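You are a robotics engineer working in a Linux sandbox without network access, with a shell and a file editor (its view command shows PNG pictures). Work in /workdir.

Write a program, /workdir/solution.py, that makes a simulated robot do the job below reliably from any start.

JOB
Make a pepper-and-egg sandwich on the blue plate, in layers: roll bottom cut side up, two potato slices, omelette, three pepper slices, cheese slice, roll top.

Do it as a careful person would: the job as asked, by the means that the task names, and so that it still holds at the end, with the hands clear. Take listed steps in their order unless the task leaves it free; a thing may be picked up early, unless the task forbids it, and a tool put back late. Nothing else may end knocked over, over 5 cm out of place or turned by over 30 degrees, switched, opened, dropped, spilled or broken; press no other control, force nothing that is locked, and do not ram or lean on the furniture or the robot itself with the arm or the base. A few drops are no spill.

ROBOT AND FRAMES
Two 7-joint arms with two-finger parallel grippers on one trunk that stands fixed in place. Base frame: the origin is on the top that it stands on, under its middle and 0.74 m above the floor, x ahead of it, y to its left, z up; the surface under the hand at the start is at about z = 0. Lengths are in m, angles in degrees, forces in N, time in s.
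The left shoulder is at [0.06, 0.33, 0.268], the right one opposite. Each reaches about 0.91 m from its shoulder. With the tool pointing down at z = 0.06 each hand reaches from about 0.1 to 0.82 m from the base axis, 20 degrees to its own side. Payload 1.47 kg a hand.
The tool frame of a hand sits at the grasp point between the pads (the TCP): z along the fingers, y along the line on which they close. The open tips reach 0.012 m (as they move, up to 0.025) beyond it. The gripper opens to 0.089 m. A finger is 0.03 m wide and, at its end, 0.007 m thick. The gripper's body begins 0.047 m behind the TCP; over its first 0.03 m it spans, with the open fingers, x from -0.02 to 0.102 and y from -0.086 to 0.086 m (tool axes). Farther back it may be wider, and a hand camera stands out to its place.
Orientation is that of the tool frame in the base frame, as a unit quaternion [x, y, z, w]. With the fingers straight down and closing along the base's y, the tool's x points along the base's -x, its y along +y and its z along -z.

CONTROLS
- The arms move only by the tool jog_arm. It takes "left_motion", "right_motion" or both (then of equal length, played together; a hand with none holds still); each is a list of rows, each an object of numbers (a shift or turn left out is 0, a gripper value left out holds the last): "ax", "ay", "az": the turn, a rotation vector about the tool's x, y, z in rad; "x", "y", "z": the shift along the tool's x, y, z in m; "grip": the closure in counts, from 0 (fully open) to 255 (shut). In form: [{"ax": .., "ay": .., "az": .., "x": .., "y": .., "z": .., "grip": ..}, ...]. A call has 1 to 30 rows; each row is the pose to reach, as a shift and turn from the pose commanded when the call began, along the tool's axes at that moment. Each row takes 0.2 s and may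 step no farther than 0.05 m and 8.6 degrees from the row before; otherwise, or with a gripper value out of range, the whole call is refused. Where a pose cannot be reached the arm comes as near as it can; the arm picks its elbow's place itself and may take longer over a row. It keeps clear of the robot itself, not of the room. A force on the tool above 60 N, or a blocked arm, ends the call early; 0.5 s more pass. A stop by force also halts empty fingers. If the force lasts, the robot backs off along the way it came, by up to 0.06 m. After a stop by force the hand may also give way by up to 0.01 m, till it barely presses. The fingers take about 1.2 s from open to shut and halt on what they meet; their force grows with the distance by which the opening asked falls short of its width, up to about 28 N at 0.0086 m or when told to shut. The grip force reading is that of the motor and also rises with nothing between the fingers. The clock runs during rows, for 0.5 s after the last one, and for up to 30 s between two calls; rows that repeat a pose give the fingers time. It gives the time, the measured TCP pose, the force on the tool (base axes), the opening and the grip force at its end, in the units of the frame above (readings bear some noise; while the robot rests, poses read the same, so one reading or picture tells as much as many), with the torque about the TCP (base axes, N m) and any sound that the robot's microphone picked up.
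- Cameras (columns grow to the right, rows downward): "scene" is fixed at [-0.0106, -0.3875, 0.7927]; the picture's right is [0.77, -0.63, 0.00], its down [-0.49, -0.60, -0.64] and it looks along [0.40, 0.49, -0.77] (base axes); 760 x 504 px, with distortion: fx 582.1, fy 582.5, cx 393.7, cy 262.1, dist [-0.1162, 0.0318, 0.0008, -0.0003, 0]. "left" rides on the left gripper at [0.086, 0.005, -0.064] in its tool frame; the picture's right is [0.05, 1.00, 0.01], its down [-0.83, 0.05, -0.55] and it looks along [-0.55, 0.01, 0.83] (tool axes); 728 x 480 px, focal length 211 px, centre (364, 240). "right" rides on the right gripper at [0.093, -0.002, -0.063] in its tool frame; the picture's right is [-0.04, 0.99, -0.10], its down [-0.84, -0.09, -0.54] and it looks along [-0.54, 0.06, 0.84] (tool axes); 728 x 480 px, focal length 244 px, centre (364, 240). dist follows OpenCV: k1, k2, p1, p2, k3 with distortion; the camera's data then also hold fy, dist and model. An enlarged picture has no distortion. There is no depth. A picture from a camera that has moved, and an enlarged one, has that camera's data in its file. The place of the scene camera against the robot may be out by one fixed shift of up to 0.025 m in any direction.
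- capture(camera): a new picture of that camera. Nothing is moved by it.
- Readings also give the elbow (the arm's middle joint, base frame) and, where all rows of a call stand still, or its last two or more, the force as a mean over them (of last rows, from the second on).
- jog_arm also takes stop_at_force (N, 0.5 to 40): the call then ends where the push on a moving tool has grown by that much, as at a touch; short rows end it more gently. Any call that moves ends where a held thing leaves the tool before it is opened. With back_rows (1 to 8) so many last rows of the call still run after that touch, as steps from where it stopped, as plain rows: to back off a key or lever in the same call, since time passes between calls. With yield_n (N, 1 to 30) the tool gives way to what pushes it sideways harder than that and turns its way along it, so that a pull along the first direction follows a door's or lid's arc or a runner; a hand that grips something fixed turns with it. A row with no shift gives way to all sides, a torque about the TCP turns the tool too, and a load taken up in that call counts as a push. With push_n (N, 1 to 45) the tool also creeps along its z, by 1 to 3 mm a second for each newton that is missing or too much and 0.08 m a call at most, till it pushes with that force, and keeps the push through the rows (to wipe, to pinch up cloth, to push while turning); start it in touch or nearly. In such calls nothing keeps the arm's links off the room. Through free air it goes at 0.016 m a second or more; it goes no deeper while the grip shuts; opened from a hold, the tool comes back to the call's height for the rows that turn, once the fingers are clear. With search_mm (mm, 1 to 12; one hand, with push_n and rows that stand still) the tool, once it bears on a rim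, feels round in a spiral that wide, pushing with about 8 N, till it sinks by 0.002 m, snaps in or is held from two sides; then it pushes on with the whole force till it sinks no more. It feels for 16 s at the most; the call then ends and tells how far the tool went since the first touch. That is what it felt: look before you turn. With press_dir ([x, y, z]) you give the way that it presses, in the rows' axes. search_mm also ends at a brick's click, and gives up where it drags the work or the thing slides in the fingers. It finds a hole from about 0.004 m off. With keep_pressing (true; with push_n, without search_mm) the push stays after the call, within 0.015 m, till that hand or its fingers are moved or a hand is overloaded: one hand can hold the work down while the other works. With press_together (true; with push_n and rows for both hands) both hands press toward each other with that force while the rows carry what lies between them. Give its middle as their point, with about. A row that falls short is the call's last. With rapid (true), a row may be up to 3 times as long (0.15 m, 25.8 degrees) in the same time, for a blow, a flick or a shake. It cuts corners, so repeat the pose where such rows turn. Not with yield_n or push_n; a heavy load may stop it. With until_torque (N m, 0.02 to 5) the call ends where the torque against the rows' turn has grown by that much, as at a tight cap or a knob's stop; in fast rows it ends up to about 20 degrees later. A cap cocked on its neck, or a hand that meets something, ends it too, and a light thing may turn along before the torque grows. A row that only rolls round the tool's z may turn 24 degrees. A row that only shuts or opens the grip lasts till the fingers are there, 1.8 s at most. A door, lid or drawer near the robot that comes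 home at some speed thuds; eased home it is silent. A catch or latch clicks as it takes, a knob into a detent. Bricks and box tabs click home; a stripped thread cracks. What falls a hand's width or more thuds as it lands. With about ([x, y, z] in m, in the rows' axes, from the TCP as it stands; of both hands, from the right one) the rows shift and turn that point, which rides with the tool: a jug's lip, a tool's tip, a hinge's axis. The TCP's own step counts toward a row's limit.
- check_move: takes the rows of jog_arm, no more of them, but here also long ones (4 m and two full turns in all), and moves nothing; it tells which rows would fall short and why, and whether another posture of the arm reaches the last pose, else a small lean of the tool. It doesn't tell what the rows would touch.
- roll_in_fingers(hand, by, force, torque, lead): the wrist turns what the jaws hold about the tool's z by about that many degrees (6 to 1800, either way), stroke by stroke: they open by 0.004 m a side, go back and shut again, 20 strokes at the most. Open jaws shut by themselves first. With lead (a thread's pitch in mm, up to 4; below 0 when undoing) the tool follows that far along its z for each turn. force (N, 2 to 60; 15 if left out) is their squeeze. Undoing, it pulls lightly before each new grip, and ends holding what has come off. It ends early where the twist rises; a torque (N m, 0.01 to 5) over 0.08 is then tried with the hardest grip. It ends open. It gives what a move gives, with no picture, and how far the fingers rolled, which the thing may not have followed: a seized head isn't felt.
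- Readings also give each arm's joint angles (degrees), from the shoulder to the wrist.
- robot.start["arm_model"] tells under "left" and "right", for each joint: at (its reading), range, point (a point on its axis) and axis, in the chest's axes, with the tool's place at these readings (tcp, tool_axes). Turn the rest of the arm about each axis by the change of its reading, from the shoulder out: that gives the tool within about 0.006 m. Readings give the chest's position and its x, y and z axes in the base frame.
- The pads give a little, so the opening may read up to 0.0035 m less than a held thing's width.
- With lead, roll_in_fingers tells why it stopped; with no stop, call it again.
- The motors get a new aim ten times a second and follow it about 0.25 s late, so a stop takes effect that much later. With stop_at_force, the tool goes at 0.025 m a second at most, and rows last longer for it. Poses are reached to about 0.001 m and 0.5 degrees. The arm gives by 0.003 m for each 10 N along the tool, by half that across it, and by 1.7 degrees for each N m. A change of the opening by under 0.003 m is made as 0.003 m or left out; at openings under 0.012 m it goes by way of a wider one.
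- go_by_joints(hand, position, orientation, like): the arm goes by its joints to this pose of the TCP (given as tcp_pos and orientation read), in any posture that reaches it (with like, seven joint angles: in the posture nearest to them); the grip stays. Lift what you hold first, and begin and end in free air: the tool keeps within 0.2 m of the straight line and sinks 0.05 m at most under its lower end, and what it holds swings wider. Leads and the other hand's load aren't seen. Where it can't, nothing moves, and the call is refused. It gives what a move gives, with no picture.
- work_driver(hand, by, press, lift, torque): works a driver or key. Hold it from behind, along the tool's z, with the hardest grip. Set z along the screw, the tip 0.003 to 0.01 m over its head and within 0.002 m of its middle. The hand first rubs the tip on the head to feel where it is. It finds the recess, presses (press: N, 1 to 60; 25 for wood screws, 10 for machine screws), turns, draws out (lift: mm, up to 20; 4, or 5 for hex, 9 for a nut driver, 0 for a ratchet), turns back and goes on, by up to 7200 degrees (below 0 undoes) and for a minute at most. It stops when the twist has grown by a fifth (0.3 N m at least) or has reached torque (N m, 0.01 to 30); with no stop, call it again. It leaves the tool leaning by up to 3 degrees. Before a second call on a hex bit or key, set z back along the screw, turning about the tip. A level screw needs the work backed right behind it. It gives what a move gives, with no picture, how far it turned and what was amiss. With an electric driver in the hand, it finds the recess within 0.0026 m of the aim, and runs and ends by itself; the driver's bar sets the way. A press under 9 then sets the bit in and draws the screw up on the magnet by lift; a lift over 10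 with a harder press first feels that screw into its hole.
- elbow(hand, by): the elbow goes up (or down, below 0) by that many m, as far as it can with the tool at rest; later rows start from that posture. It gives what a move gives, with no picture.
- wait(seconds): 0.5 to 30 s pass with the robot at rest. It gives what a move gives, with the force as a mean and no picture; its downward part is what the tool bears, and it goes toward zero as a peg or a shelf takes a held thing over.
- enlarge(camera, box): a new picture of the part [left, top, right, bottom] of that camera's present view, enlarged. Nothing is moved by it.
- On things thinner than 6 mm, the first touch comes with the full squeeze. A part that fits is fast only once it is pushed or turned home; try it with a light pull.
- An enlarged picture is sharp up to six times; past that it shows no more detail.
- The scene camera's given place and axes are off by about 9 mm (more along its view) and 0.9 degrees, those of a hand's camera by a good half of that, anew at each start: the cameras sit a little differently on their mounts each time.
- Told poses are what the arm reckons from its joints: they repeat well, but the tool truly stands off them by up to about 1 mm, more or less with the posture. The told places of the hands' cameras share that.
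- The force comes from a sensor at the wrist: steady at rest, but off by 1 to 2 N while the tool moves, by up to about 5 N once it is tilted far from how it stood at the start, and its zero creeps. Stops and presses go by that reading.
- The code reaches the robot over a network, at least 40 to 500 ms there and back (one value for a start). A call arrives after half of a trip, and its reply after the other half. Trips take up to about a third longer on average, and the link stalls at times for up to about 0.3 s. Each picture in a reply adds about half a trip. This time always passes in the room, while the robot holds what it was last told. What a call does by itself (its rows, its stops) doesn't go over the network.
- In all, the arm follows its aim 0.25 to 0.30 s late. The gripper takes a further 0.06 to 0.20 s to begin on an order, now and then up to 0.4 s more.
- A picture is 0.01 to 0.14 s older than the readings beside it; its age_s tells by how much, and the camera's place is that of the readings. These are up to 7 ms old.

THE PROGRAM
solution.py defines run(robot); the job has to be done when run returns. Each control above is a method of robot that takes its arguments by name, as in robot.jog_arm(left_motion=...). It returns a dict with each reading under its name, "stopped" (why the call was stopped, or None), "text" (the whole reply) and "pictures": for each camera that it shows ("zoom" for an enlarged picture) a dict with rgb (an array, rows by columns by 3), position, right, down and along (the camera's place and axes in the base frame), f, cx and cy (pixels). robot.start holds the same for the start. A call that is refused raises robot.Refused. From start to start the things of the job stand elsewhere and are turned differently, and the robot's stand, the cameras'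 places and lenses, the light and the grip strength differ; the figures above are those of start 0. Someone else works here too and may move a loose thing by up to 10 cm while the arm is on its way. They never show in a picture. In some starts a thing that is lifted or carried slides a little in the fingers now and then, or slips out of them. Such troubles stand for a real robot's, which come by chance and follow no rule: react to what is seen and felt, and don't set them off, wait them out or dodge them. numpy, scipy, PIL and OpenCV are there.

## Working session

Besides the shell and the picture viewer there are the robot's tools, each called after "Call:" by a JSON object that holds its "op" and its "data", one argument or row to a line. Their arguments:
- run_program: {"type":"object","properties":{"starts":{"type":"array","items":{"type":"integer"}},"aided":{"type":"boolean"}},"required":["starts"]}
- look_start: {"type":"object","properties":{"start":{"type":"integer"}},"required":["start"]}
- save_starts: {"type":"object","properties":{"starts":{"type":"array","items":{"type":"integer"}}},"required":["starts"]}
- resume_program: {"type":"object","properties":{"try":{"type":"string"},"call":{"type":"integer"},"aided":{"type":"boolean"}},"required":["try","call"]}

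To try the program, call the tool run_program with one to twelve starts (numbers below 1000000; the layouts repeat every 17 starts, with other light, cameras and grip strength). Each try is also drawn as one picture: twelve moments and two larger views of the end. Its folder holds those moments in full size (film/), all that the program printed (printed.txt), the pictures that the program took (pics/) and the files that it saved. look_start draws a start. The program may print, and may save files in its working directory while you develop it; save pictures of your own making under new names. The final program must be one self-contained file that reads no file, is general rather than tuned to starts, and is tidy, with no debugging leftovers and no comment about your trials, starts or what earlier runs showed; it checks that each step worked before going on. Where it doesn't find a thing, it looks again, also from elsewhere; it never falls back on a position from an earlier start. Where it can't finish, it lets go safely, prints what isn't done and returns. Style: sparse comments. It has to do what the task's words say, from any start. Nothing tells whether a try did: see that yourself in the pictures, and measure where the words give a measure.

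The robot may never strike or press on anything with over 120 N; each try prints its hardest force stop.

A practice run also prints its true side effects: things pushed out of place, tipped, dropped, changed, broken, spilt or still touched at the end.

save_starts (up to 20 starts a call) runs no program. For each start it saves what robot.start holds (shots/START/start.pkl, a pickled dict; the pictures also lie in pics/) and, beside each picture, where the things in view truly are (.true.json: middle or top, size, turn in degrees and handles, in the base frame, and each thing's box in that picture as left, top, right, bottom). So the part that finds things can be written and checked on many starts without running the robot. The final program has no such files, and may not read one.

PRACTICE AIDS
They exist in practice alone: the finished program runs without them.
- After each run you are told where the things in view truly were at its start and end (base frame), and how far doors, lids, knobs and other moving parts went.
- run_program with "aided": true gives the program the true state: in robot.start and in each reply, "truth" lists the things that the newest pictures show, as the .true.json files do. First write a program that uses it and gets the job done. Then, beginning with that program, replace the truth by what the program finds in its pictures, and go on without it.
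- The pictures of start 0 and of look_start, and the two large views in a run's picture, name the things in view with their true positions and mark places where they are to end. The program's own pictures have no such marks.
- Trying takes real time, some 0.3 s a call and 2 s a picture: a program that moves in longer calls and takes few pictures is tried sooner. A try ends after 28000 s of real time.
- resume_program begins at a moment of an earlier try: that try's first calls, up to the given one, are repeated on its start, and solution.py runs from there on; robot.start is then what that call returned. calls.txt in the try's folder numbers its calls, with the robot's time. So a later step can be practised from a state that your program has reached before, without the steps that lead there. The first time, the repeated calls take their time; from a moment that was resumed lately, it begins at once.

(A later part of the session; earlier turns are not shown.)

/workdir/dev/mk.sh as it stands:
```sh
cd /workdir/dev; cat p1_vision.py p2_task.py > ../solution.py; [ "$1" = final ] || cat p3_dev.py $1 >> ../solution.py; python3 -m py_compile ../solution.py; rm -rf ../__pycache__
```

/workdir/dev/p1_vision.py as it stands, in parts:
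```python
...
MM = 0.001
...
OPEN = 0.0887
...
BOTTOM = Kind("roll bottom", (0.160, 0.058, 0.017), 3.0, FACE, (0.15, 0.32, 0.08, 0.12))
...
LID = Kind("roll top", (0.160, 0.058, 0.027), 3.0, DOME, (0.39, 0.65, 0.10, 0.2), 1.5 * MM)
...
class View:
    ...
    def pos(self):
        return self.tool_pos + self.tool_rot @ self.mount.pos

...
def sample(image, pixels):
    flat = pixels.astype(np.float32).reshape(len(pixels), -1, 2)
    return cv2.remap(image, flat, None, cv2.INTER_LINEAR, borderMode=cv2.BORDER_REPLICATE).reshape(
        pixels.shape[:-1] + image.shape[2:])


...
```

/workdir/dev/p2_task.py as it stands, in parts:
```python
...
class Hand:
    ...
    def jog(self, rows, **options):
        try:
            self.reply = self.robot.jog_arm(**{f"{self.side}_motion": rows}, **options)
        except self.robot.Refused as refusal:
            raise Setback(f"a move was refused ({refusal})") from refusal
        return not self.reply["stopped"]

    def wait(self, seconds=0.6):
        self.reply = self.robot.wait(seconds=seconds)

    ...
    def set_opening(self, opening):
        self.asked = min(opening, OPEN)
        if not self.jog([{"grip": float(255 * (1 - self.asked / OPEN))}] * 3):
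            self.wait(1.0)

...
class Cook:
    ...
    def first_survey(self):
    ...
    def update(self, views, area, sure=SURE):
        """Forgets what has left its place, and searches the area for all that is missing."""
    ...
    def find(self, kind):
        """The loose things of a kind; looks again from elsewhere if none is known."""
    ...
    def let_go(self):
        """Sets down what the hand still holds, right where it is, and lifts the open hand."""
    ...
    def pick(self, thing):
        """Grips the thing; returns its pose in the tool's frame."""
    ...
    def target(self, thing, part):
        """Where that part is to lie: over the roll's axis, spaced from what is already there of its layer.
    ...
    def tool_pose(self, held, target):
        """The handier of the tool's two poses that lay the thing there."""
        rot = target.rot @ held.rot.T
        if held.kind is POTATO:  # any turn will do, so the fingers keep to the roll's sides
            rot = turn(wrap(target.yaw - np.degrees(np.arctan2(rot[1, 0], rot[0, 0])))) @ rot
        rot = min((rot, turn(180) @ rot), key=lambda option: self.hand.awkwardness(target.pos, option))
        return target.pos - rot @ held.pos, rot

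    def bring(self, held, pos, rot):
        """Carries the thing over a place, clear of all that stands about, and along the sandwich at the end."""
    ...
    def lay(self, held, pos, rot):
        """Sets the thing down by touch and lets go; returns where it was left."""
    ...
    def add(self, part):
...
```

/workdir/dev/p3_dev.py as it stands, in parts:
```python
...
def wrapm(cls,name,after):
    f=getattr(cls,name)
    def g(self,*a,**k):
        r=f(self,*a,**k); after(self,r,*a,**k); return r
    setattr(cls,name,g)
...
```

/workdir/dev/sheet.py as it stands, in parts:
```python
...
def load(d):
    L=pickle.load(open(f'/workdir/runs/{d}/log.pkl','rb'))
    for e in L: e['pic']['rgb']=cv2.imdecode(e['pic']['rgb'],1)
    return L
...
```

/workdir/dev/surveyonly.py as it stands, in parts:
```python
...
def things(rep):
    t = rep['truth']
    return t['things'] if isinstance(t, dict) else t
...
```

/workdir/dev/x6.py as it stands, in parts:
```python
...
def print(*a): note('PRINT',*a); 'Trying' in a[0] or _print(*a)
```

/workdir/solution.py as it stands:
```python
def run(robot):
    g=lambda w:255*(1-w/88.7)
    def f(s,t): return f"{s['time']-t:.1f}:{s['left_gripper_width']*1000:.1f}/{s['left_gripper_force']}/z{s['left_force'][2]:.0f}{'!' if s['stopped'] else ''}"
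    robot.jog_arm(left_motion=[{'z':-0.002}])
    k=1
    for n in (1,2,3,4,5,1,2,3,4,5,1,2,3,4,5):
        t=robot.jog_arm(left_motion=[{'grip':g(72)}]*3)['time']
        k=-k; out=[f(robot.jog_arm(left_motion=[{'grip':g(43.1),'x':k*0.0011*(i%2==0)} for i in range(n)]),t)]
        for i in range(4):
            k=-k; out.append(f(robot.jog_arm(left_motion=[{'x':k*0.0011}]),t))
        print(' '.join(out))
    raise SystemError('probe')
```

```bash
cd /workdir; cat > dev/x10.py <<'E'

# pinch depth experiment
REC=[]; CUR=[None]
Hand.look=_look; refit=_refit; Cook.update=Cook.update.__closure__[1].cell_contents if Cook.update.__closure__[1].cell_contents.__name__=='update' else Cook.update.__closure__[0].cell_contents
def rec(s,tag):
    if CUR[0] is not None and s.asked<CUR[0]['asked']+1e-4: CUR[0]['seq'].append((tag,s.reply['time'],round(s.opening*1000,1),s.squeeze,(s.reply['stopped'] or '')[:60],round(s.pos[2]*1000)))
wrapm(Hand,'jog',lambda s,r,rows,**k:rec(s,'g' if 'grip' in rows[0] else 'f' if k else 'm'))
wrapm(Hand,'wait',lambda s,r,*a:rec(s,'w'))
Hand.holds=property(lambda s:s.asked<OPEN and s.asked<0.056 and (s.squeeze>0.55 or s.opening>s.asked+1.0*MM))
def pinch(self,opening):
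    CUR[0]=dict(NOW,asked=opening,seq=[],hand=self.side); REC.append(CUR[0])
    self.set_opening(opening)
    for _ in range(6):
        before=self.opening; self.wait(0.5)
        if abs(self.opening-before)<0.5*MM: break
    return 0
Hand.pinch=pinch
NOW={}
def run(robot):
    cook=Cook(robot); cook.first_survey(); dead=set()
    try:
        for depths,reps in (((11,10,9,8,7),4),((12,13),3)):
            for kind in (LID,BOTTOM):
                for d in depths*reps:
                    if kind in dead: continue
                    NOW.update(kind=kind.name,depth=d); cook.pinches[kind]=d*MM; CUR[0]=None
                    try:
                        held=cook.pick(cook.find(kind)[0]); h=cook.hand; origin=h.pos,h.rot
                        cook.bring(held,*cook.tool_pose(held,cook.target(held,0)))
                        cook.things.append(cook.lay(held,*origin)); cook.tried.clear(); CUR[0]['end']='ok'
                    except Setback as e:
                        if CUR[0]: CUR[0]['end']=str(e)
                        CUR[0]=None; cook.let_go()
                    except NotSeen: dead.add(kind)
    finally: pickle.dump(REC,open('rec.pkl','wb'))
    raise SystemExit
E
bash dev/mk.sh x10.py; cd dev; python3 - <<'E'
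import runpy
g=runpy.run_path('/workdir/solution.py'); print(g['Cook'].update)
E
```

```text
<function Cook.update at 0x7f58a54eb060>
```

Call:
{"op": "run_program", "data": {
  "starts": [459745,73421,29,39,47,64,68,67],
  "aided": true
}}

```text
start 459745: the program ran to its end; ended at 2103 s after 1144 calls; force stops 0; side effects: sub roll bottom broken; sub roll top broken; picture: runs/060_start459745/film.png
truly, at the start (base frame, m): roll bottom middle [0.436, 0.239, 0.012], turned -35.0 degrees; potato slice middle [0.343, -0.29, 0.013], turned -120.0 degrees; potato slice middle [0.41, -0.312, 0.013], turned -22.0 degrees; omelette middle [0.253, -0.256, 0.015], turned 89.0 degrees; roasted pepper slice middle [0.319, -0.198, 0.012], turned -82.0 degrees; roasted pepper slice middle [0.367, -0.191, 0.012], turned 112.0 degrees; roasted pepper slice middle [0.418, -0.155, 0.012], turned 105.0 degrees; cheese slice middle [0.229, 0.207, 0.03], turned 113.0 degrees; roll top middle [0.317, 0.23, 0.017], turned 98.0 degrees; blue oval plate middle [0.283, 0.022, 0.012], turned -102.0 degrees; black griddle middle [0.322, -0.243, 0.01], turned 97.0 degrees; cheddar block middle [0.224, 0.208, 0.015], turned 107.0 degrees; beech cutting board middle [0.312, -0.016, -0.002], turned -88.0 degrees
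truly, at the end (base frame, m): roll bottom middle [0.468, 0.237, 0.009], turned -31.0 degrees; potato slice middle [0.343, -0.29, 0.013], turned -120.0 degrees; potato slice middle [0.41, -0.312, 0.013], turned -22.0 degrees; omelette middle [0.253, -0.256, 0.015], turned 89.0 degrees; roasted pepper slice middle [0.367, -0.191, 0.012], turned 112.0 degrees; roasted pepper slice middle [0.418, -0.155, 0.012], turned 105.0 degrees; cheese slice middle [0.229, 0.207, 0.03], turned 113.0 degrees; roll top middle [0.339, 0.225, 0.017], turned 100.0 degrees; blue oval plate middle [0.283, 0.022, 0.012], turned -102.0 degrees; cheddar block middle [0.225, 0.208, 0.015], turned 107.0 degrees; beech cutting board middle [0.312, -0.017, -0.002], turned -88.0 degrees; napkin middle [0.135, -0.587, 0.009], its own corners [[0.182, -0.557, -0.007], [0.234, -0.629, -0.007], [0.136, -0.656, -0.007], [0.048, -0.467, -0.007]], 33% lying open; black griddle middle [0.322, -0.243, 0.01], turned 97.0 degrees

start 73421: the program ran to its end; ended at 1253 s after 659 calls; force stops 0; side effects: sub roll bottom was dropped, not set down; picture: runs/060_start73421/film.png
truly, at the start (base frame, m): roll bottom middle [0.471, 0.027, 0.011], turned -93.0 degrees; potato slice middle [0.421, -0.306, 0.012], turned 12.0 degrees; potato slice middle [0.504, -0.287, 0.012], turned -14.0 degrees; omelette middle [0.327, -0.256, 0.014], turned -88.0 degrees; roasted pepper slice middle [0.369, -0.179, 0.011], turned -43.0 degrees; roasted pepper slice middle [0.432, -0.179, 0.011], turned -68.0 degrees; roasted pepper slice middle [0.475, -0.165, 0.011], turned 138.0 degrees; cheese slice middle [0.232, 0.188, 0.027], turned 111.0 degrees; roll top middle [0.316, 0.263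, 0.016], turned -35.0 degrees; blue oval plate middle [0.34, -0.004, 0.011], turned -79.0 degrees; black griddle middle [0.397, -0.254, 0.009], turned 101.0 degrees; cheddar block middle [0.228, 0.187, 0.013], turned -84.0 degrees; beech cutting board middle [0.38, -0.036, -0.003], turned -82.0 degrees
truly, at the end (base frame, m): roll bottom middle [0.34, -0.006, 0.043], turned -79.0 degrees; potato slice middle [0.421, -0.306, 0.012], turned 12.0 degrees; omelette middle [0.327, -0.256, 0.014], turned -88.0 degrees; roasted pepper slice middle [0.369, -0.179, 0.011], turned -43.0 degrees; roasted pepper slice middle [0.475, -0.165, 0.011], turned 138.0 degrees; cheese slice middle [0.232, 0.188, 0.027], turned 111.0 degrees; roll top middle [0.34, -0.007, 0.021], turned -79.0 degrees; blue oval plate middle [0.341, -0.004, 0.011], turned -79.0 degrees; cheddar block middle [0.228, 0.187, 0.013], turned -84.0 degrees; napkin middle [0.196, -0.581, 0.008], its own corners [[0.242, -0.548, -0.009], [0.296, -0.619, -0.009], [0.199, -0.649, -0.009], [0.104, -0.463, -0.009]], 33% lying open; beech cutting board middle [0.38, -0.036, -0.003], turned -82.0 degrees; black griddle middle [0.397, -0.254, 0.009], turned 101.0 degrees

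start 29: the program ran to its end; ended at 2260 s after 1203 calls; force stops 0; side effects: sub roll bottom broken; picture: runs/060_start29/film.png
truly, at the start (base frame, m): roll bottom middle [0.489, 0.071, 0.008], turned 96.0 degrees; potato slice middle [0.295, -0.342, 0.015], turned -78.0 degrees; potato slice middle [0.37, -0.341, 0.015], turned -88.0 degrees; omelette middle [0.225, -0.268, 0.017], turned -88.0 degrees; roasted pepper slice middle [0.295, -0.217, 0.014], turned -78.0 degrees; roasted pepper slice middle [0.349, -0.186, 0.014], turned -110.0 degrees; roasted pepper slice middle [0.38, -0.235, 0.014], turned -92.0 degrees; cheese slice middle [0.224, 0.213, 0.033], turned 12.0 degrees; roll top middle [0.402, 0.28, 0.019], turned -64.0 degrees; blue oval plate middle [0.297, -0.009, 0.014], turned -85.0 degrees; black griddle middle [0.291, -0.26, 0.012], turned 87.0 degrees; beech cutting board middle [0.314, -0.03, -0.001], turned -91.0 degrees; cheddar block middle [0.226, 0.216, 0.018], turned 18.0 degrees
truly, at the end (base frame, m): roll bottom middle [0.552, 0.003, 0.001], turned 102.0 degrees; omelette middle [0.225, -0.268, 0.017], turned -88.0 degrees; roasted pepper slice middle [0.295, -0.217, 0.014], turned -78.0 degrees; roasted pepper slice middle [0.349, -0.186, 0.014], turned -110.0 degrees; cheese slice middle [0.224, 0.213, 0.033], turned 12.0 degrees; roll top middle [0.304, 0.062, 0.032], turned -78.0 degrees; blue oval plate middle [0.297, -0.009, 0.014], turned -85.0 degrees; beech cutting board middle [0.314, -0.03, -0.001], turned -91.0 degrees; napkin middle [0.144, -0.561, 0.011], its own corners [[0.192, -0.531, -0.006], [0.242, -0.606, -0.006], [0.143, -0.63, -0.006], [0.06, -0.438, -0.006]],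 33% lying open; black griddle middle [0.291, -0.26, 0.012], turned 87.0 degrees; cheddar block middle [0.226, 0.216, 0.018], turned 18.0 degrees

start 39: the program ran to its end; ended at 2493 s after 1195 calls; force stops 0; side effects: none; picture: runs/060_start39/film.png
truly, at the start (base frame, m): roll bottom middle [0.523, 0.082, 0.006], turned 148.0 degrees; potato slice middle [0.319, -0.36, 0.011], turned -24.0 degrees; potato slice middle [0.406, -0.358, 0.011], turned 11.0 degrees; omelette middle [0.252, -0.319, 0.013], turned -92.0 degrees; roasted pepper slice middle [0.313, -0.282, 0.01], turned -111.0 degrees; roasted pepper slice middle [0.358, -0.269, 0.01], turned 58.0 degrees; roasted pepper slice middle [0.433, -0.26, 0.01], turned -79.0 degrees; cheese slice middle [0.272, 0.159, 0.027], turned -65.0 degrees; roll top middle [0.408, 0.25, 0.015], turned 67.0 degrees; blue oval plate middle [0.311, -0.05, 0.01], turned -105.0 degrees; cheddar block middle [0.277, 0.157, 0.013], turned 117.0 degrees; beech cutting board middle [0.334, -0.083, -0.004], turned -92.0 degrees; black griddle middle [0.315, -0.308, 0.008], turned 88.0 degrees
truly, at the end (base frame, m): roll bottom middle [0.53, 0.084, 0.006], turned 149.0 degrees; potato slice middle [0.319, -0.36, 0.011], turned -24.0 degrees; potato slice middle [0.406, -0.358, 0.011], turned 11.0 degrees; omelette middle [0.252, -0.319, 0.013], turned -92.0 degrees; beech cutting board middle [0.334, -0.083, -0.004], turned -92.0 degrees; napkin middle [0.203, -0.637, 0.008], its own corners [[0.247, -0.603, -0.009], [0.305, -0.672, -0.009], [0.209, -0.706, -0.009], [0.107, -0.523, -0.009]], 33% lying open; black griddle middle [0.315, -0.308, 0.008], turned 88.0 degrees

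start 47: the program ran to its end; ended at 2238 s after 1247 calls; force stops 0; side effects: sub roll bottom broken; sub roll top broken; picture: runs/060_start47/film.png
truly, at the start (base frame, m): roll bottom middle [0.517, 0.211, 0.008], turned -73.0 degrees; potato slice middle [0.359, -0.336, 0.021], turned 146.0 degrees; potato slice middle [0.453, -0.311, 0.021], turned -156.0 degrees; omelette middle [0.292, -0.249, 0.023], turned -102.0 degrees; roasted pepper slice middle [0.357, -0.212, 0.02], turned -93.0 degrees; roasted pepper slice middle [0.405, -0.199, 0.02], turned -73.0 degrees; roasted pepper slice middle [0.456, -0.203, 0.02], turned 102.0 degrees; cheese slice middle [0.254, 0.196, 0.037], turned 2.0 degrees; roll top middle [0.382, 0.247, 0.025], turned 123.0 degrees; blue oval plate middle [0.315, -0.001, 0.02], turned -97.0 degrees; black griddle middle [0.356, -0.261, 0.019], turned 91.0 degrees; beech cutting board middle [0.346, -0.041, 0.006], turned -87.0 degrees; cheddar block middle [0.25, 0.197, 0.023], turned -152.0 degrees
truly, at the end (base frame, m): roll bottom middle [0.54, 0.208, 0.008], turned -75.0 degrees; potato slice middle [0.359, -0.336, 0.021], turned 146.0 degrees; omelette middle [0.292, -0.249, 0.023], turned -102.0 degrees; roasted pepper slice middle [0.357, -0.212, 0.02], turned -93.0 degrees; roasted pepper slice middle [0.405, -0.199, 0.02], turned -73.0 degrees; roasted pepper slice middle [0.456, -0.203, 0.02], turned 102.0 degrees; cheese slice middle [0.254, 0.196, 0.037], turned 2.0 degrees; blue oval plate middle [0.315, -0.001, 0.02], turned -97.0 degrees; napkin middle [0.2, -0.578, 0.017], its own corners [[0.245, -0.545, 0.0], [0.301, -0.616, 0.0], [0.204, -0.647, 0.0], [0.108, -0.461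, 0.0]], 33% lying open; cheddar block middle [0.25, 0.197, 0.023], turned -152.0 degrees; beech cutting board middle [0.346, -0.041, 0.006], turned -87.0 degrees; black griddle middle [0.356, -0.261, 0.019], turned 91.0 degrees

start 64: the program ran to its end; ended at 2018 s after 1176 calls; force stops 0; side effects: none; picture: runs/060_start64/film.png
truly, at the start (base frame, m): roll bottom middle [0.517, 0.212, 0.008], turned -73.0 degrees; potato slice middle [0.359, -0.336, 0.021], turned 146.0 degrees; potato slice middle [0.454, -0.311, 0.021], turned -156.0 degrees; omelette middle [0.292, -0.249, 0.023], turned -102.0 degrees; roasted pepper slice middle [0.357, -0.211, 0.02], turned -93.0 degrees; roasted pepper slice middle [0.406, -0.198, 0.02], turned -73.0 degrees; roasted pepper slice middle [0.456, -0.202, 0.02], turned 102.0 degrees; cheese slice middle [0.254, 0.196, 0.037], turned 2.0 degrees; roll top middle [0.382, 0.247, 0.025], turned 123.0 degrees; blue oval plate middle [0.315, -0.001, 0.02], turned -97.0 degrees; cheddar block middle [0.25, 0.197, 0.023], turned -152.0 degrees; black griddle middle [0.356, -0.261, 0.019], turned 91.0 degrees; beech cutting board middle [0.346, -0.041, 0.006], turned -87.0 degrees
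truly, at the end (base frame, m): roll bottom middle [0.555, 0.21, 0.008], turned -70.0 degrees; potato slice middle [0.359, -0.336, 0.021], turned 146.0 degrees; potato slice middle [0.454, -0.311, 0.021], turned -156.0 degrees; omelette middle [0.292, -0.249, 0.023], turned -102.0 degrees; roasted pepper slice middle [0.357, -0.211, 0.02], turned -93.0 degrees; roasted pepper slice middle [0.406, -0.198, 0.02], turned -73.0 degrees; roasted pepper slice middle [0.456, -0.202, 0.02], turned 102.0 degrees; cheese slice middle [0.254, 0.196, 0.037], turned 2.0 degrees; roll top middle [0.397, 0.244, 0.025], turned 121.0 degrees; blue oval plate middle [0.315, -0.001, 0.02], turned -97.0 degrees; napkin middle [0.2, -0.578, 0.017], its own corners [[0.246, -0.545, 0.0], [0.301, -0.616, 0.0], [0.204, -0.647, 0.0], [0.108, -0.461, 0.0]], 33% lying open; cheddar block middle [0.25, 0.197, 0.023], turned -152.0 degrees; beech cutting board middle [0.346, -0.041, 0.006], turned -87.0 degrees; black griddle middle [0.356, -0.261, 0.019], turned 91.0 degrees

start 68: the program ran to its end; ended at 2059 s after 1231 calls; force stops 0; side effects: none; picture: runs/060_start68/film.png
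truly, at the start (base frame, m): roll bottom middle [0.545, 0.188, 0.009], turned 91.0 degrees; potato slice middle [0.345, -0.279, 0.021], turned -19.0 degrees; potato slice middle [0.44, -0.273, 0.021], turned -7.0 degrees; omelette middle [0.261, -0.18, 0.023], turned 91.0 degrees; roasted pepper slice middle [0.33, -0.156, 0.02], turned -48.0 degrees; roasted pepper slice middle [0.376, -0.144, 0.02], turned 125.0 degrees; roasted pepper slice middle [0.446, -0.178, 0.02], turned -83.0 degrees; cheese slice middle [0.245, 0.243, 0.038], turned 107.0 degrees; roll top middle [0.168, 0.214, 0.019], turned 90.0 degrees; blue oval plate middle [0.312, 0.048, 0.02], turned -74.0 degrees; black griddle middle [0.339, -0.207, 0.018], turned 87.0 degrees; beech cutting board middle [0.34, 0.001, 0.006], turned -89.0 degrees; cheddar block middle [0.242, 0.247, 0.024], turned 97.0 degrees
truly, at the end (base frame, m): roll bottom middle [0.563, 0.181, 0.009], turned 97.0 degrees; potato slice middle [0.345, -0.279, 0.021], turned -19.0 degrees; potato slice middle [0.44, -0.273, 0.021], turned -7.0 degrees; omelette middle [0.261, -0.18, 0.023], turned 91.0 degrees; roasted pepper slice middle [0.33, -0.156, 0.02], turned -48.0 degrees; roasted pepper slice middle [0.376, -0.144, 0.02], turned 125.0 degrees; roasted pepper slice middle [0.446, -0.178, 0.02], turned -83.0 degrees; cheese slice middle [0.246, 0.243, 0.038], turned 108.0 degrees; roll top middle [0.313, 0.055, 0.03], turned -94.0 degrees; blue oval plate middle [0.312, 0.048, 0.02], turned -74.0 degrees; beech cutting board middle [0.34, 0.001, 0.006], turned -89.0 degrees; napkin middle [0.152, -0.535, 0.017], its own corners [[0.2, -0.508, 0.001], [0.248, -0.583, 0.001], [0.148, -0.604, 0.001], [0.072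, -0.41, 0.001]], 33% lying open; cheddar block middle [0.243, 0.247, 0.024], turned 98.0 degrees; black griddle middle [0.339, -0.207, 0.018], turned 87.0 degrees

start 67: the program ran to its end; ended at 2057 s after 1217 calls; force stops 0; side effects: none; picture: runs/060_start67/film.png
truly, at the start (base frame, m): roll bottom middle [0.55, 0.145, 0.01], turned 51.0 degrees; potato slice middle [0.336, -0.313, 0.015], turned 149.0 degrees; potato slice middle [0.411, -0.296, 0.015], turned -28.0 degrees; omelette middle [0.264, -0.225, 0.016], turned -98.0 degrees; roasted pepper slice middle [0.349, -0.164, 0.013], turned 68.0 degrees; roasted pepper slice middle [0.382, -0.189, 0.013], turned 47.0 degrees; roasted pepper slice middle [0.438, -0.199, 0.013], turned -150.0 degrees; cheese slice middle [0.3, 0.245, 0.033], turned -104.0 degrees; roll top middle [0.4, 0.252, 0.019], turned -84.0 degrees; blue oval plate middle [0.341, 0.025, 0.014], turned -92.0 degrees; black griddle middle [0.334, -0.233, 0.011], turned 84.0 degrees; beech cutting board middle [0.362, -0.008, 0.0], turned -96.0 degrees; cheddar block middle [0.296, 0.247, 0.018], turned 84.0 degrees
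truly, at the end (base frame, m): roll bottom middle [0.479, 0.109, 0.014], turned 52.0 degrees; potato slice middle [0.336, -0.313, 0.015], turned 149.0 degrees; potato slice middle [0.411, -0.296, 0.015], turned -28.0 degrees; omelette middle [0.264, -0.225, 0.016], turned -98.0 degrees; roasted pepper slice middle [0.349, -0.164, 0.013], turned 68.0 degrees; roasted pepper slice middle [0.382, -0.189, 0.013], turned 47.0 degrees; cheese slice middle [0.3, 0.245, 0.033], turned -104.0 degrees; roll top middle [0.346, 0.019, 0.024], turned -93.0 degrees; blue oval plate middle [0.341, 0.025, 0.014], turned -92.0 degrees; beech cutting board middle [0.363, -0.008, 0.0], turned -96.0 degrees; cheddar block middle [0.296, 0.247, 0.018], turned 84.0 degrees; napkin middle [0.123, -0.566, 0.011], its own corners [[0.172, -0.539, -0.006], [0.219, -0.616, -0.006], [0.119, -0.635, -0.006], [0.045, -0.44, -0.006]], 33% lying open; black griddle middle [0.334, -0.233, 0.011], turned 84.0 degrees
```

```bash
cd /workdir; cat > dev/rec.py <<'E'
import glob,pickle,sys,numpy as np
from collections import defaultdict
for f in sorted(glob.glob(f'/workdir/runs/{sys.argv[1]}/rec.pkl')):
    G=defaultdict(list)
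    for r in pickle.load(open(f,'rb')): G[r['kind'][5:8],r['depth']].append(r)
    for kind in ('top','bot'):
        out=[]
        for (k,d),v in sorted(G.items()):
            if k!=kind: continue
            s=''
            for r in v:
                a=r['asked']*1000; q=r['seq']; i=min([j for j,x in enumerate(q) if x[0]=='m']+[len(q)])
                odd=lambda x:abs(x[2]-x[3]/3-a)>1.8 or (x[4] and x[0]!='f')
                s+='D' if r.get('end')!='ok' else 'L' if any(map(odd,q[i:])) else 'e' if any(map(odd,q[1:i])) or q[0][4] else '.'
            out.append(f"{d}:{np.median([r['asked'] for r in v])*1000:.0f}/{np.median([x[3] for r in v for x in r['seq'][1:]]):.1f}{s}")
        print(f.split('start')[1][:-8].ljust(6),kind,' '.join(out))
E
python3 dev/rec.py '060*'
```

```text
29     top 7:49/1.3L.DD 8:49/1.5.DDL 9:48/1.6..e. 10:47/2.0.L.. 11:46/2.3..ee 12:41/3.8... 13:40/4.1...
29     bot 7:46/1.5e.e. 8:46/2.0Lee 9:45/1.6..ee 10:43/2.0..e 11:42/2.1Deee 12:38/4.2D.D 13:37/5.4..
39     top 7:51/1.8.... 8:50/2.2.... 9:49/2.3D... 10:48/2.9.... 11:47/3.3.... 12:46/3.9.e. 13:45/4.4...
39     bot 7:52/1.6.... 8:51/1.8.e.. 9:50/2.2.... 10:49/2.8.... 11:48/3.3.... 12:47/4.0... 13:46/4.5...
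459745 top 7:49/0.8...D 8:48/1.3L... 9:47/1.4e..e 10:46/2.5.LeL 11:45/2.0e.Le 12:42/4.0..L 13:41/4.7...
459745 bot 7:50/1.2..D. 8:49/1.4.e.. 9:48/1.5.e.. 10:47/2.5L... 11:47/3.1eLe. 12:42/4.2... 13:41/5.6...
47     top 7:51/1.1.... 8:50/1.5..Le 9:49/1.4..ee 10:48/1.9D..e 11:47/2.2LeeL 12:46/1.5e.. 13:45/2.2...
47     bot 7:51/1.1..Le 8:50/1.6.DL. 9:49/1.8.... 10:48/2.1..D. 11:49/2.4.e. 12:43/3.2.e. 13:40/3.8e..
64     top 7:50/1.4..e. 8:49/1.7e... 9:48/2.6..e. 10:47/2.4.L.. 11:46/3.5.e.. 12:45/3.5... 13:44/4.0...
64     bot 7:51/2.0.... 8:50/2.5.... 9:49/3.0.... 10:48/3.6.... 11:47/4.5... 12:46/5.3... 13:45/6.1...
67     top 7:50/4.4L.ee 8:49/4.4.Dee 9:48/5.9.... 10:47/7.0.... 11:46/8.0... 12:45/9.5... 13:44/10.8...
67     bot 7:51/4.2...D 8:50/5.5.... 9:49/5.8.... 10:48/7.2.... 11:47/8.8.... 12:45/10.7... 13:44/12.2...
68     top 7:51/2.4D..e 8:50/3.6...e 9:49/3.8D... 10:48/4.6D... 11:47/5.8.... 12:46/6.0... 13:45/7.5...
68     bot 7:51/2.8..e. 8:50/3.2.... 9:49/3.9.... 10:48/4.8.... 11:47/5.6.... 12:46/6.3... 13:45/7.9...
73421  top 7:50/1.0eD.. 8:49/1.2e... 9:48/1.5.... 10:47/1.9.... 11:46/2.5.Le.
73421  bot 7:52/0.9D 8:51/1.1. 9:50/1.6. 10:49/2.2. 11:48/2.4.
```

```bash
cd /workdir; cat > dev/rec2.py <<'E'
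import glob,pickle,sys,numpy as np
f=glob.glob(f'/workdir/runs/{sys.argv[1]}/rec.pkl')[0]
R=pickle.load(open(f,'rb'))
for n,r in enumerate(R):
    a=r['asked']*1000; q=r['seq']
    odd=lambda x:abs(x[2]-x[3]/3-a)>1.8 or (x[4] and x[0]!='f')
    if r['kind'].endswith(sys.argv[2]) and (any(map(odd,q)) or r.get('end')!='ok' or len(sys.argv)>3): print(n,f'{a:.1f}',' '.join(f"{x[0]}{x[2]-a:+.1f}/{x[3]}{'!' if x[4] and x[0]!='f' else ''}" for x in q[:8]),'' if r.get('end')=='ok' else 'D')
E
python3 dev/rec2.py 060_start47 top; echo; python3 dev/rec2.py 060_start459745 top; echo;  python3 dev/rec2.py 060_start67 top; python3 - <<'E'
import glob,pickle,collections,re
print(collections.Counter((x[0],re.sub(r'\d+','N',x[4])) for f in glob.glob('runs/060*/rec.pkl') for r in pickle.load(open(f,'rb')) for x in r['seq'] if x[4]))
E
```

```text
0 46.8 g+1.6/3.4 w+1.6/3.4 m+1.6/3.2 m+0.8/1.9! w+0.8/2.1 m+0.8/1.7 m+0.8/1.9 m+0.8/1.9 
1 46.9 g+0.7/2.4 w+0.7/2.7 m+0.7/2.8 m-0.2/0.0! w-0.2/0.3 m-0.2/0.0 D
5 48.4 g+0.3/2.1! w+0.3/1.8 w+0.3/1.6 m+0.3/1.8 m+0.3/2.2 m+0.3/2.0 m+0.3/1.2 f+0.3/2.3 
10 47.5 g+5.6/3.2! w+0.1/0.9 w+0.9/3.2 w+0.9/2.5 m+0.9/2.3 m+0.9/2.7 m+0.9/1.8 m+0.9/2.7 
12 49.5 g+1.0/1.0! w+1.0/1.2 w+1.0/0.6 m+1.0/0.8 m+1.0/0.9 m+1.0/0.7 m+1.0/1.4 f+1.0/1.5 
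13 50.6 g-0.1/1.0 w-0.7/1.6 w-0.7/1.1 m-0.1/2.3 m-0.1/1.6! w-0.7/1.3 m-0.7/1.3 m-0.7/1.8 
15 47.4 g+0.2/3.2 w+0.2/3.0 m-0.1/2.1 m+1.3/1.2 m+0.2/3.3! w+0.2/2.3 m+0.2/2.7 m+0.2/3.2 
16 48.3 g+0.1/4.0! w-0.2/2.1 w-0.2/2.6 m-0.2/1.9 m-0.2/1.5 m-0.2/2.1 m-0.2/2.2 f-0.2/2.1 
17 49.2 g+0.7/1.8! w+0.4/0.7 w+0.4/1.4 m+0.4/0.8 m+0.4/1.1 m+0.4/1.2 m+0.4/1.0 f+0.4/1.3 
18 50.3 g+3.6/0.1! w-0.4/1.3 w-0.4/1.5 m-0.4/0.8 m-0.4/0.9 m-0.4/0.7 m-0.4/1.4 f-0.4/1.3 
39 46.4 g+0.9/1.7! w+0.9/1.3 w+0.9/0.8 m+0.9/1.4 m+0.9/1.5 m+0.9/1.2 m+0.9/1.1 f+0.9/1.9 

0 46.7 g+4.0/7.2! w+0.5/1.6 w+0.5/1.5 m+0.5/1.3 m+0.5/1.5 m+0.5/1.3 m+0.5/1.5 f+0.5/2.0 
2 47.0 g+0.6/1.8! w+0.6/1.1 w+0.6/1.6 m+0.6/1.5 m+0.6/1.6 m+0.6/1.3 m+0.6/1.9 f+0.6/1.2 
3 48.1 g-1.3/2.0 w-1.3/2.1 m-1.3/1.7 m-1.3/1.8 m-1.3/1.2 m-1.3/1.6 f-1.3/1.8 m-1.3/1.2 
6 46.3 g-1.4/3.5 w-1.4/3.2 m-1.8/3.1 m-1.8/3.0 m-1.8/2.8 m-1.8/2.6 f-1.8/2.5 m-1.8/3.4 
10 45.4 g-1.7/4.4 w-1.7/4.4 m-2.1/4.1 m-2.1/4.0 m-2.1/3.7 m-2.1/4.0 f-1.7/3.9 m-2.1/3.6 
11 46.4 g+3.1/0.5! w-0.4/2.0 w-0.4/2.7 m-0.4/1.8 m-0.4/2.6 m-0.4/1.8 m-0.4/2.1 f-0.4/2.5 
15 45.5 g+0.5/3.0! w+0.5/2.0 w+0.5/2.0 m+0.5/2.2 m+0.5/1.9 m+0.5/1.6 m+0.5/1.8 f+0.5/2.1 
16 46.5 g-1.6/2.8 w-1.6/2.8 m-1.6/2.5 m-1.6/2.5 m-1.6/3.0 m-1.6/2.3 f-1.6/3.2 m-1.6/3.0 
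17 47.5 g+0.5/1.5! w+0.5/1.3 w+0.5/1.1 m+0.5/0.9 m+0.5/1.2 m+0.5/1.3 m+0.5/0.8 f+0.5/2.0 
19 49.5 g+0.8/0.5! w+0.8/0.6 w+0.8/1.1 m+0.4/0.1 w+0.4/0.0 m+0.4/0.0 D
44 41.2 g-0.2/5.0 w-0.2/6.2 m-0.2/6.3 m-0.2/5.8 m-0.2/6.1 m-0.2/5.7 f-0.2/5.7 m-0.2/5.6 

3 50.1 g+2.3/11.5! w+1.2/9.4 w+0.2/6.5 w+0.2/5.9 m-0.1/6.3 m-0.1/6.5 m-0.1/6.7 m-0.1/5.8 
7 49.1 g+1.6/5.4 w+1.6/5.2 m+1.6/5.1 m-9.7/0.1! w+0.2/0.1 m+0.2/0.0 D
12 49.3 g+4.8/7.2! w+2.0/4.7 w+2.0/4.4 m+2.0/4.4 m+2.0/4.3 f+2.0/4.5 m+2.0/4.0 
13 50.4 g+3.3/1.8! w+1.6/8.3 w+9.4/0.0 w+1.3/4.1 w+1.6/4.3 m+1.3/4.1 m+1.3/4.0 f+1.3/4.0 
17 49.4 g+2.6/7.1! w+1.9/4.4 w+1.9/4.2 m+1.9/4.6 m+1.9/4.0 f+2.3/3.8 m+2.3/4.2 
18 50.5 g+2.5/10.5! w+2.2/10.0 w+10.0/0.0 w-1.2/16.9 w+1.2/8.4 w+1.5/3.8 m+1.5/4.6 m+1.5/4.0 
Counter({('f', 'stopped in row N (left hand): the force on the tool changed'): 290, ('f', 'stopped in row N (left hand): the force on the tool changed '): 84, ('g', 'stopped in row N (left hand): the held thing left the tool; '): 53, ('m', 'stopped in row N (left hand): the held thing left the tool; '): 14, ('m', 'stopped in row N (left hand): the held thing left the tool;'): 7, ('m', 'stopped in row N (right hand): the held thing left the tool;'): 3, ('f', 'stopped in row N (left hand): the held thing left the tool;'): 2, ('f', 'stopped in row N (right hand): the force on the tool change'): 1})
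```

```bash
cd /workdir; for n in 036 037 038 039 040 041 044; do for d in runs/${n}_*; do echo "$d: $(grep -v -E '^(Traceback|  |SystemE)' $d/printed.txt | cut -c1-700)"; grep -E '^(W|H|T) ?=' $d/solution.py; done; done; grep -n -A1 "^PINCH" dev/p2_v33.txt dev/p2_v29.txt dev/p2_v23.txt; python3 dev/rec2.py 060_start29 top all | tail -n 9
```

```text
runs/036_start73421: {'left_tcp_pos': [0.3161, 0.2618, 0.0274], 'left_force': [0.2, 0.2, 0.5], 'left_torque': [-0.05, 0.04, 0.0], 'left_gripper_width': 0.0452, 'left_gripper_force': 4.1} None
{'left_tcp_pos': [0.3163, 0.2617, 0.0267], 'left_force': [0.2, 0.1, 0.3], 'left_torque': [-0.04, 0.04, 0.01], 'left_gripper_width': 0.0447, 'left_gripper_force': 1.6} None
runs/037_start73421: 
runs/038_start73421: 38.5 0.0403 5.6 [-0.3, 0.4, 4.1] None
0.0403 6.1
runs/039_start73421: {'left_tcp_pos': [0.3158, 0.2619, 0.0266], 'left_force': [0.4, -0.1, 0.5], 'left_torque': [0.01, 0.05, 0.01], 'left_gripper_width': 0.0719, 'left_gripper_force': 0.1} None
runs/040_start73421: 42.5:44.1/5.0  (44.1/5.4) 42.5:44.4/3.6  (44.4/3.7) 42:44.1/4.2  (44.4/4.9) 42:44.1/4.3  (44.1/4.6) 41.5:43.5/4.5  (43.5/4.4) 41.5:43.2/4.7  (43.2/5.4) 
H='left'; T=10; W=(42.5,42.5,42,42,41.5,41.5)
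runs/041_start73421: 40.5:42.0/5.2  (42.0/5.1) 40:42.0/5.4  (42.0/5.5) 40:42.0/5.9  (42.0/5.2) 39.5:41.5/5.1  (41.5/5.2) 39.5:41.5/5.2  (41.5/4.9) 
H='left'; T=3; W=(40.5,40,40,39.5,39.5)
runs/044_start73421: 
dev/p2_v33.txt:219:PINCH = {BOTTOM: 14.3 * MM, POTATO: 3.8 * MM, OMELETTE: 4.1 * MM, PEPPER: 4.1 * MM, CHEESE: 3.2 * MM,
dev/p2_v33.txt-220-         LID: 13.7 * MM}  # how far under its seen width the jaws are sent
--
dev/p2_v29.txt:219:PINCH = {BOTTOM: 14.3 * MM, POTATO: 3.8 * MM, OMELETTE: 4.1 * MM, PEPPER: 4.1 * MM, CHEESE: 3.2 * MM,
dev/p2_v29.txt-220-         LID: 13.7 * MM}  # how far under its seen width the jaws are sent
--
dev/p2_v23.txt:192:PINCH = {BOTTOM: 14.3 * MM, POTATO: 3.8 * MM, OMELETTE: 3.8 * MM, PEPPER: 4.1 * MM, CHEESE: 3.2 * MM,
dev/p2_v23.txt-193-         LID: 13.7 * MM}  # how far under its seen width the jaws are sent
17 44.9 g+0.6/2.1 w+0.6/2.3 m+0.6/1.8 m+0.6/2.3 m+0.6/1.4 m+0.6/1.6 f+0.3/1.9 m+0.6/1.8 
18 46.0 g+0.5/1.5 w+0.5/0.9 m+0.5/1.3 m+0.5/1.5 m+0.5/1.5 m+0.5/1.8! w+0.5/1.8 m+0.5/1.6 
19 46.9 g+0.4/1.0 w+0.4/1.6 m+0.4/1.0 m-0.2/0.0! w-0.2/0.0 m-0.2/0.0 D
38 41.2 g+1.3/3.3 w+1.3/3.3 m+1.3/3.6 m+1.3/3.4 m+1.3/3.2 m+1.3/4.5 f+1.3/3.6 m+1.3/3.4 
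39 40.2 g+1.3/4.3 w+1.3/4.5 m+1.8/3.4 m+1.8/3.3 m+1.8/4.2 m+1.3/3.0 f+1.3/4.0 f+1.3/3.9 
40 40.9 g+1.1/3.6 w+1.1/4.0 m+1.1/4.1 m+1.1/3.8 m+1.1/3.9 m+1.1/4.0 f+1.1/3.7 m+1.1/4.0 
41 39.8 g+1.5/4.9 w+1.5/5.4 m+1.5/4.9 m+1.5/5.1 m+1.5/4.6 m+1.5/5.0 f+1.5/5.0 m+1.5/5.2 
42 40.8 g+1.7/3.3 w+1.7/3.5 m+1.2/3.8 m+1.2/4.1 m+1.2/3.5 m+1.2/2.8 f+1.2/4.2 m+1.2/3.9 
43 39.9 g+1.6/4.3 w+1.6/4.2 m+1.6/3.8 m+1.6/3.7 m+1.6/4.3 m+1.6/3.8 f+1.6/3.7 m+1.6/3.8 
```

```bash
cd /workdir; cat > solution.py <<'E'
def run(robot):
    g=lambda w:255*(1-w/88.7)
    def f(s,t): return f"{s['time']-t:.1f}:{s['left_gripper_width']*1000:.1f}/{s['left_gripper_force']}{'!' if s['stopped'] else ''}"
    A=42.4
    S={'r3':[A+15,A+12,A+9,A+6,A+3],'r5':[A+13,A+8,A+3.2],'two':[A+3.2]*3,'one':[]}
    for name,pre in S.items():
        out=[]
        for n in (-2,-1,0,1,2,3,4):
          for rep in range(2):
            ws=(pre+[A]*6)[:len(pre)+n] if n>0 else None
            if ws is None: continue
            t=robot.jog_arm(left_motion=[{'grip':g(66)}]*3)['time']
            s=(-1)**rep
            a=f(robot.jog_arm(left_motion=[{'grip':g(w),'x':s*0.0015*(i%2==0)} for i,w in enumerate(ws)]),t)
            out.append(f"{n}) {a} {f(robot.wait(seconds=1.0),t).split(':')[1]}")
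        print(name,' | '.join(out))
    raise SystemExit
E
```

```text
(no output)
```

Call:
{"op": "resume_program", "data": {
  "try": "054_start459745",
  "call": 235
}}

```text
start 459745: the program ran to its end; ended at 620 s after 96 calls; force stops 0; side effects: sub roll top broken; sub roll top is still touched; picture: runs/061_start459745/film.png
truly, at the start (base frame, m): roll bottom middle [0.436, 0.239, 0.012], turned -35.0 degrees; potato slice middle [0.343, -0.29, 0.013], turned -120.0 degrees; potato slice middle [0.41, -0.312, 0.013], turned -22.0 degrees; omelette middle [0.253, -0.256, 0.015], turned 89.0 degrees; roasted pepper slice middle [0.319, -0.198, 0.012], turned -82.0 degrees; roasted pepper slice middle [0.367, -0.191, 0.012], turned 112.0 degrees; roasted pepper slice middle [0.418, -0.155, 0.012], turned 105.0 degrees; cheese slice middle [0.229, 0.207, 0.03], turned 113.0 degrees; roll top middle [0.317, 0.23, 0.017], turned 98.0 degrees; blue oval plate middle [0.283, 0.022, 0.012], turned -102.0 degrees; black griddle middle [0.322, -0.243, 0.01], turned 97.0 degrees; cheddar block middle [0.224, 0.208, 0.015], turned 107.0 degrees; beech cutting board middle [0.312, -0.016, -0.002], turned -88.0 degrees
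truly, at the end (base frame, m): roll bottom middle [0.284, 0.021, 0.017], turned -101.0 degrees; potato slice middle [0.276, -0.013, 0.031], turned -101.0 degrees; omelette middle [0.284, 0.022, 0.045], turned 78.0 degrees; roasted pepper slice middle [0.282, 0.022, 0.057], turned 172.0 degrees; roasted pepper slice middle [0.289, 0.057, 0.057], turned 170.0 degrees; roasted pepper slice middle [0.275, -0.013, 0.057], turned -13.0 degrees; cheese slice middle [0.279, 0.023, 0.064], turned -111.0 degrees; roll top middle [0.318, 0.226, 0.018], turned 98.0 degrees; blue oval plate middle [0.283, 0.022, 0.012], turned -102.0 degrees; cheddar block middle [0.225, 0.209, 0.015], turned 107.0 degrees; beech cutting board middle [0.312, -0.017, -0.002], turned -88.0 degrees; napkin middle [0.135, -0.587, 0.009], its own corners [[0.182, -0.557, -0.007], [0.234, -0.629, -0.007], [0.136, -0.656, -0.007], [0.048, -0.467, -0.007]], 33% lying open; black griddle middle [0.322, -0.243, 0.01], turned 97.0 degrees
r3 1) 2.4:44.1/5.3 44.1/5.3 | 1) 1.9:42.1/12.3 42.5/3.5 | 2) 2.0:41.3/4.0 41.3/3.6 | 2) 2.7:41.7/3.1 41.7/3.9 | 3) 2.5:45.6/1.8! 42.5/4.6 | 3) 2.3:42.1/3.4 42.1/2.9 | 4) 2.4:42.1/2.5 42.1/3.0 | 4) 2.5:41.3/3.5 41.7/2.9
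r5 1) 2.0:41.7/3.1 41.7/2.9 | 1) 2.0:41.7/2.9 41.7/2.9 | 2) 2.2:41.7/3.4 41.7/3.0 | 2) 2.1:41.7/3.3 41.7/3.3 | 3) 1.8:43.3/2.6 43.3/2.8 | 3) 1.9:40.6/4.2 40.6/4.5 | 4) 2.1:41.7/3.1 41.7/3.7 | 4) 2.0:43.3/3.6 43.3/2.7
two 1) 1.7:41.3/4.9 41.0/4.4 | 1) 2.1:42.9/5.8 41.3/10.7 | 2) 2.2:42.1/3.5 42.1/2.3 | 2) 2.2:43.7/6.6! 43.3/2.3 | 3) 1.9:43.3/3.3 43.3/3.1 | 3) 2.3:43.3/4.9! 41.3/3.6 | 4) 2.0:41.0/3.3 41.0/4.2 | 4) 2.1:40.6/3.7 40.6/4.4
one 1) 1.6:43.3/2.5 42.9/1.9 | 1) 1.5:37.8/14.5 42.1/2.3 | 2) 1.1:43.7/3.8 42.9/1.7 | 2) 1.0:42.5/8.2 42.1/8.4 | 3) 1.3:43.3/2.4 43.3/2.5 | 3) 1.3:43.3/3.3 42.9/2.3 | 4) 2.1:43.7/6.4! 43.3/2.4 | 4) 1.5:43.3/2.4 43.3/2.1
```

```bash
cd /workdir; cat > dev/x11.py <<'E'

# pinch shaping experiment
import random
REC=[]; NOW={}
Hand.look=_look; refit=_refit; Cook.update=[c.cell_contents for c in Cook.update.__closure__ if c.cell_contents.__name__=='update'][0]
S={'one':[0,0,0],'k2':[1.5]*2+[0,0],'k3':[1.5]*3+[0,0],'k4':[1.5]*4+[0,0],'k5':[1.5]*5+[0,0]}
class Done(Exception): pass
def pinch(self,opening):
    A=opening/MM; g=lambda w:{'grip':255*(1-w/88.7)}; F=None; rnd=random.Random(int(self.reply['time']*100))
    def rd(): return (self.reply['time'],round(self.opening/MM-A,2),self.squeeze,bool(self.reply['stopped']))
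    names=[n for _ in range(24) for n in rnd.sample(list(S),len(S))]
    for name in names:
        self.jog([g(A+29)]*3); t=self.reply['time']
        self.jog([g(A+d) for d in S[name]]); q=[rd()]; self.wait(0.5); q.append(rd())
        hunt=any(x[3] for x in q) or q[-1][1]<0.3 or abs(q[0][1]-q[1][1])>1.3
        if hunt: self.wait(2.5); q.append(rd())
        REC.append(dict(NOW,name=name,A=A,t=t,q=q,hunt=hunt))
        if not hunt: F=q[-1][2]; A+=0.9*(q[-1][1]-1.45)
        else: A-=np.clip(((F or 4)-q[-1][2])/0.6+1.45-q[-1][1],0.3,4)
        if A<22: break
    self.set_opening(0.072); raise Done
Hand.pinch=pinch
def run(robot):
    cook=Cook(robot); cook.first_survey()
    try:
        for kind in (LID,BOTTOM):
            NOW.update(kind=kind.name)
            for _ in range(4):
                try: cook.pick(cook.find(kind)[0])
                except Setback: cook.let_go()
                except Done: cook.let_go(); break
    finally: pickle.dump(REC,open('rec.pkl','wb'))
    raise SystemError('probe')
E
bash dev/mk.sh x11.py
```

```text
(no output)
```

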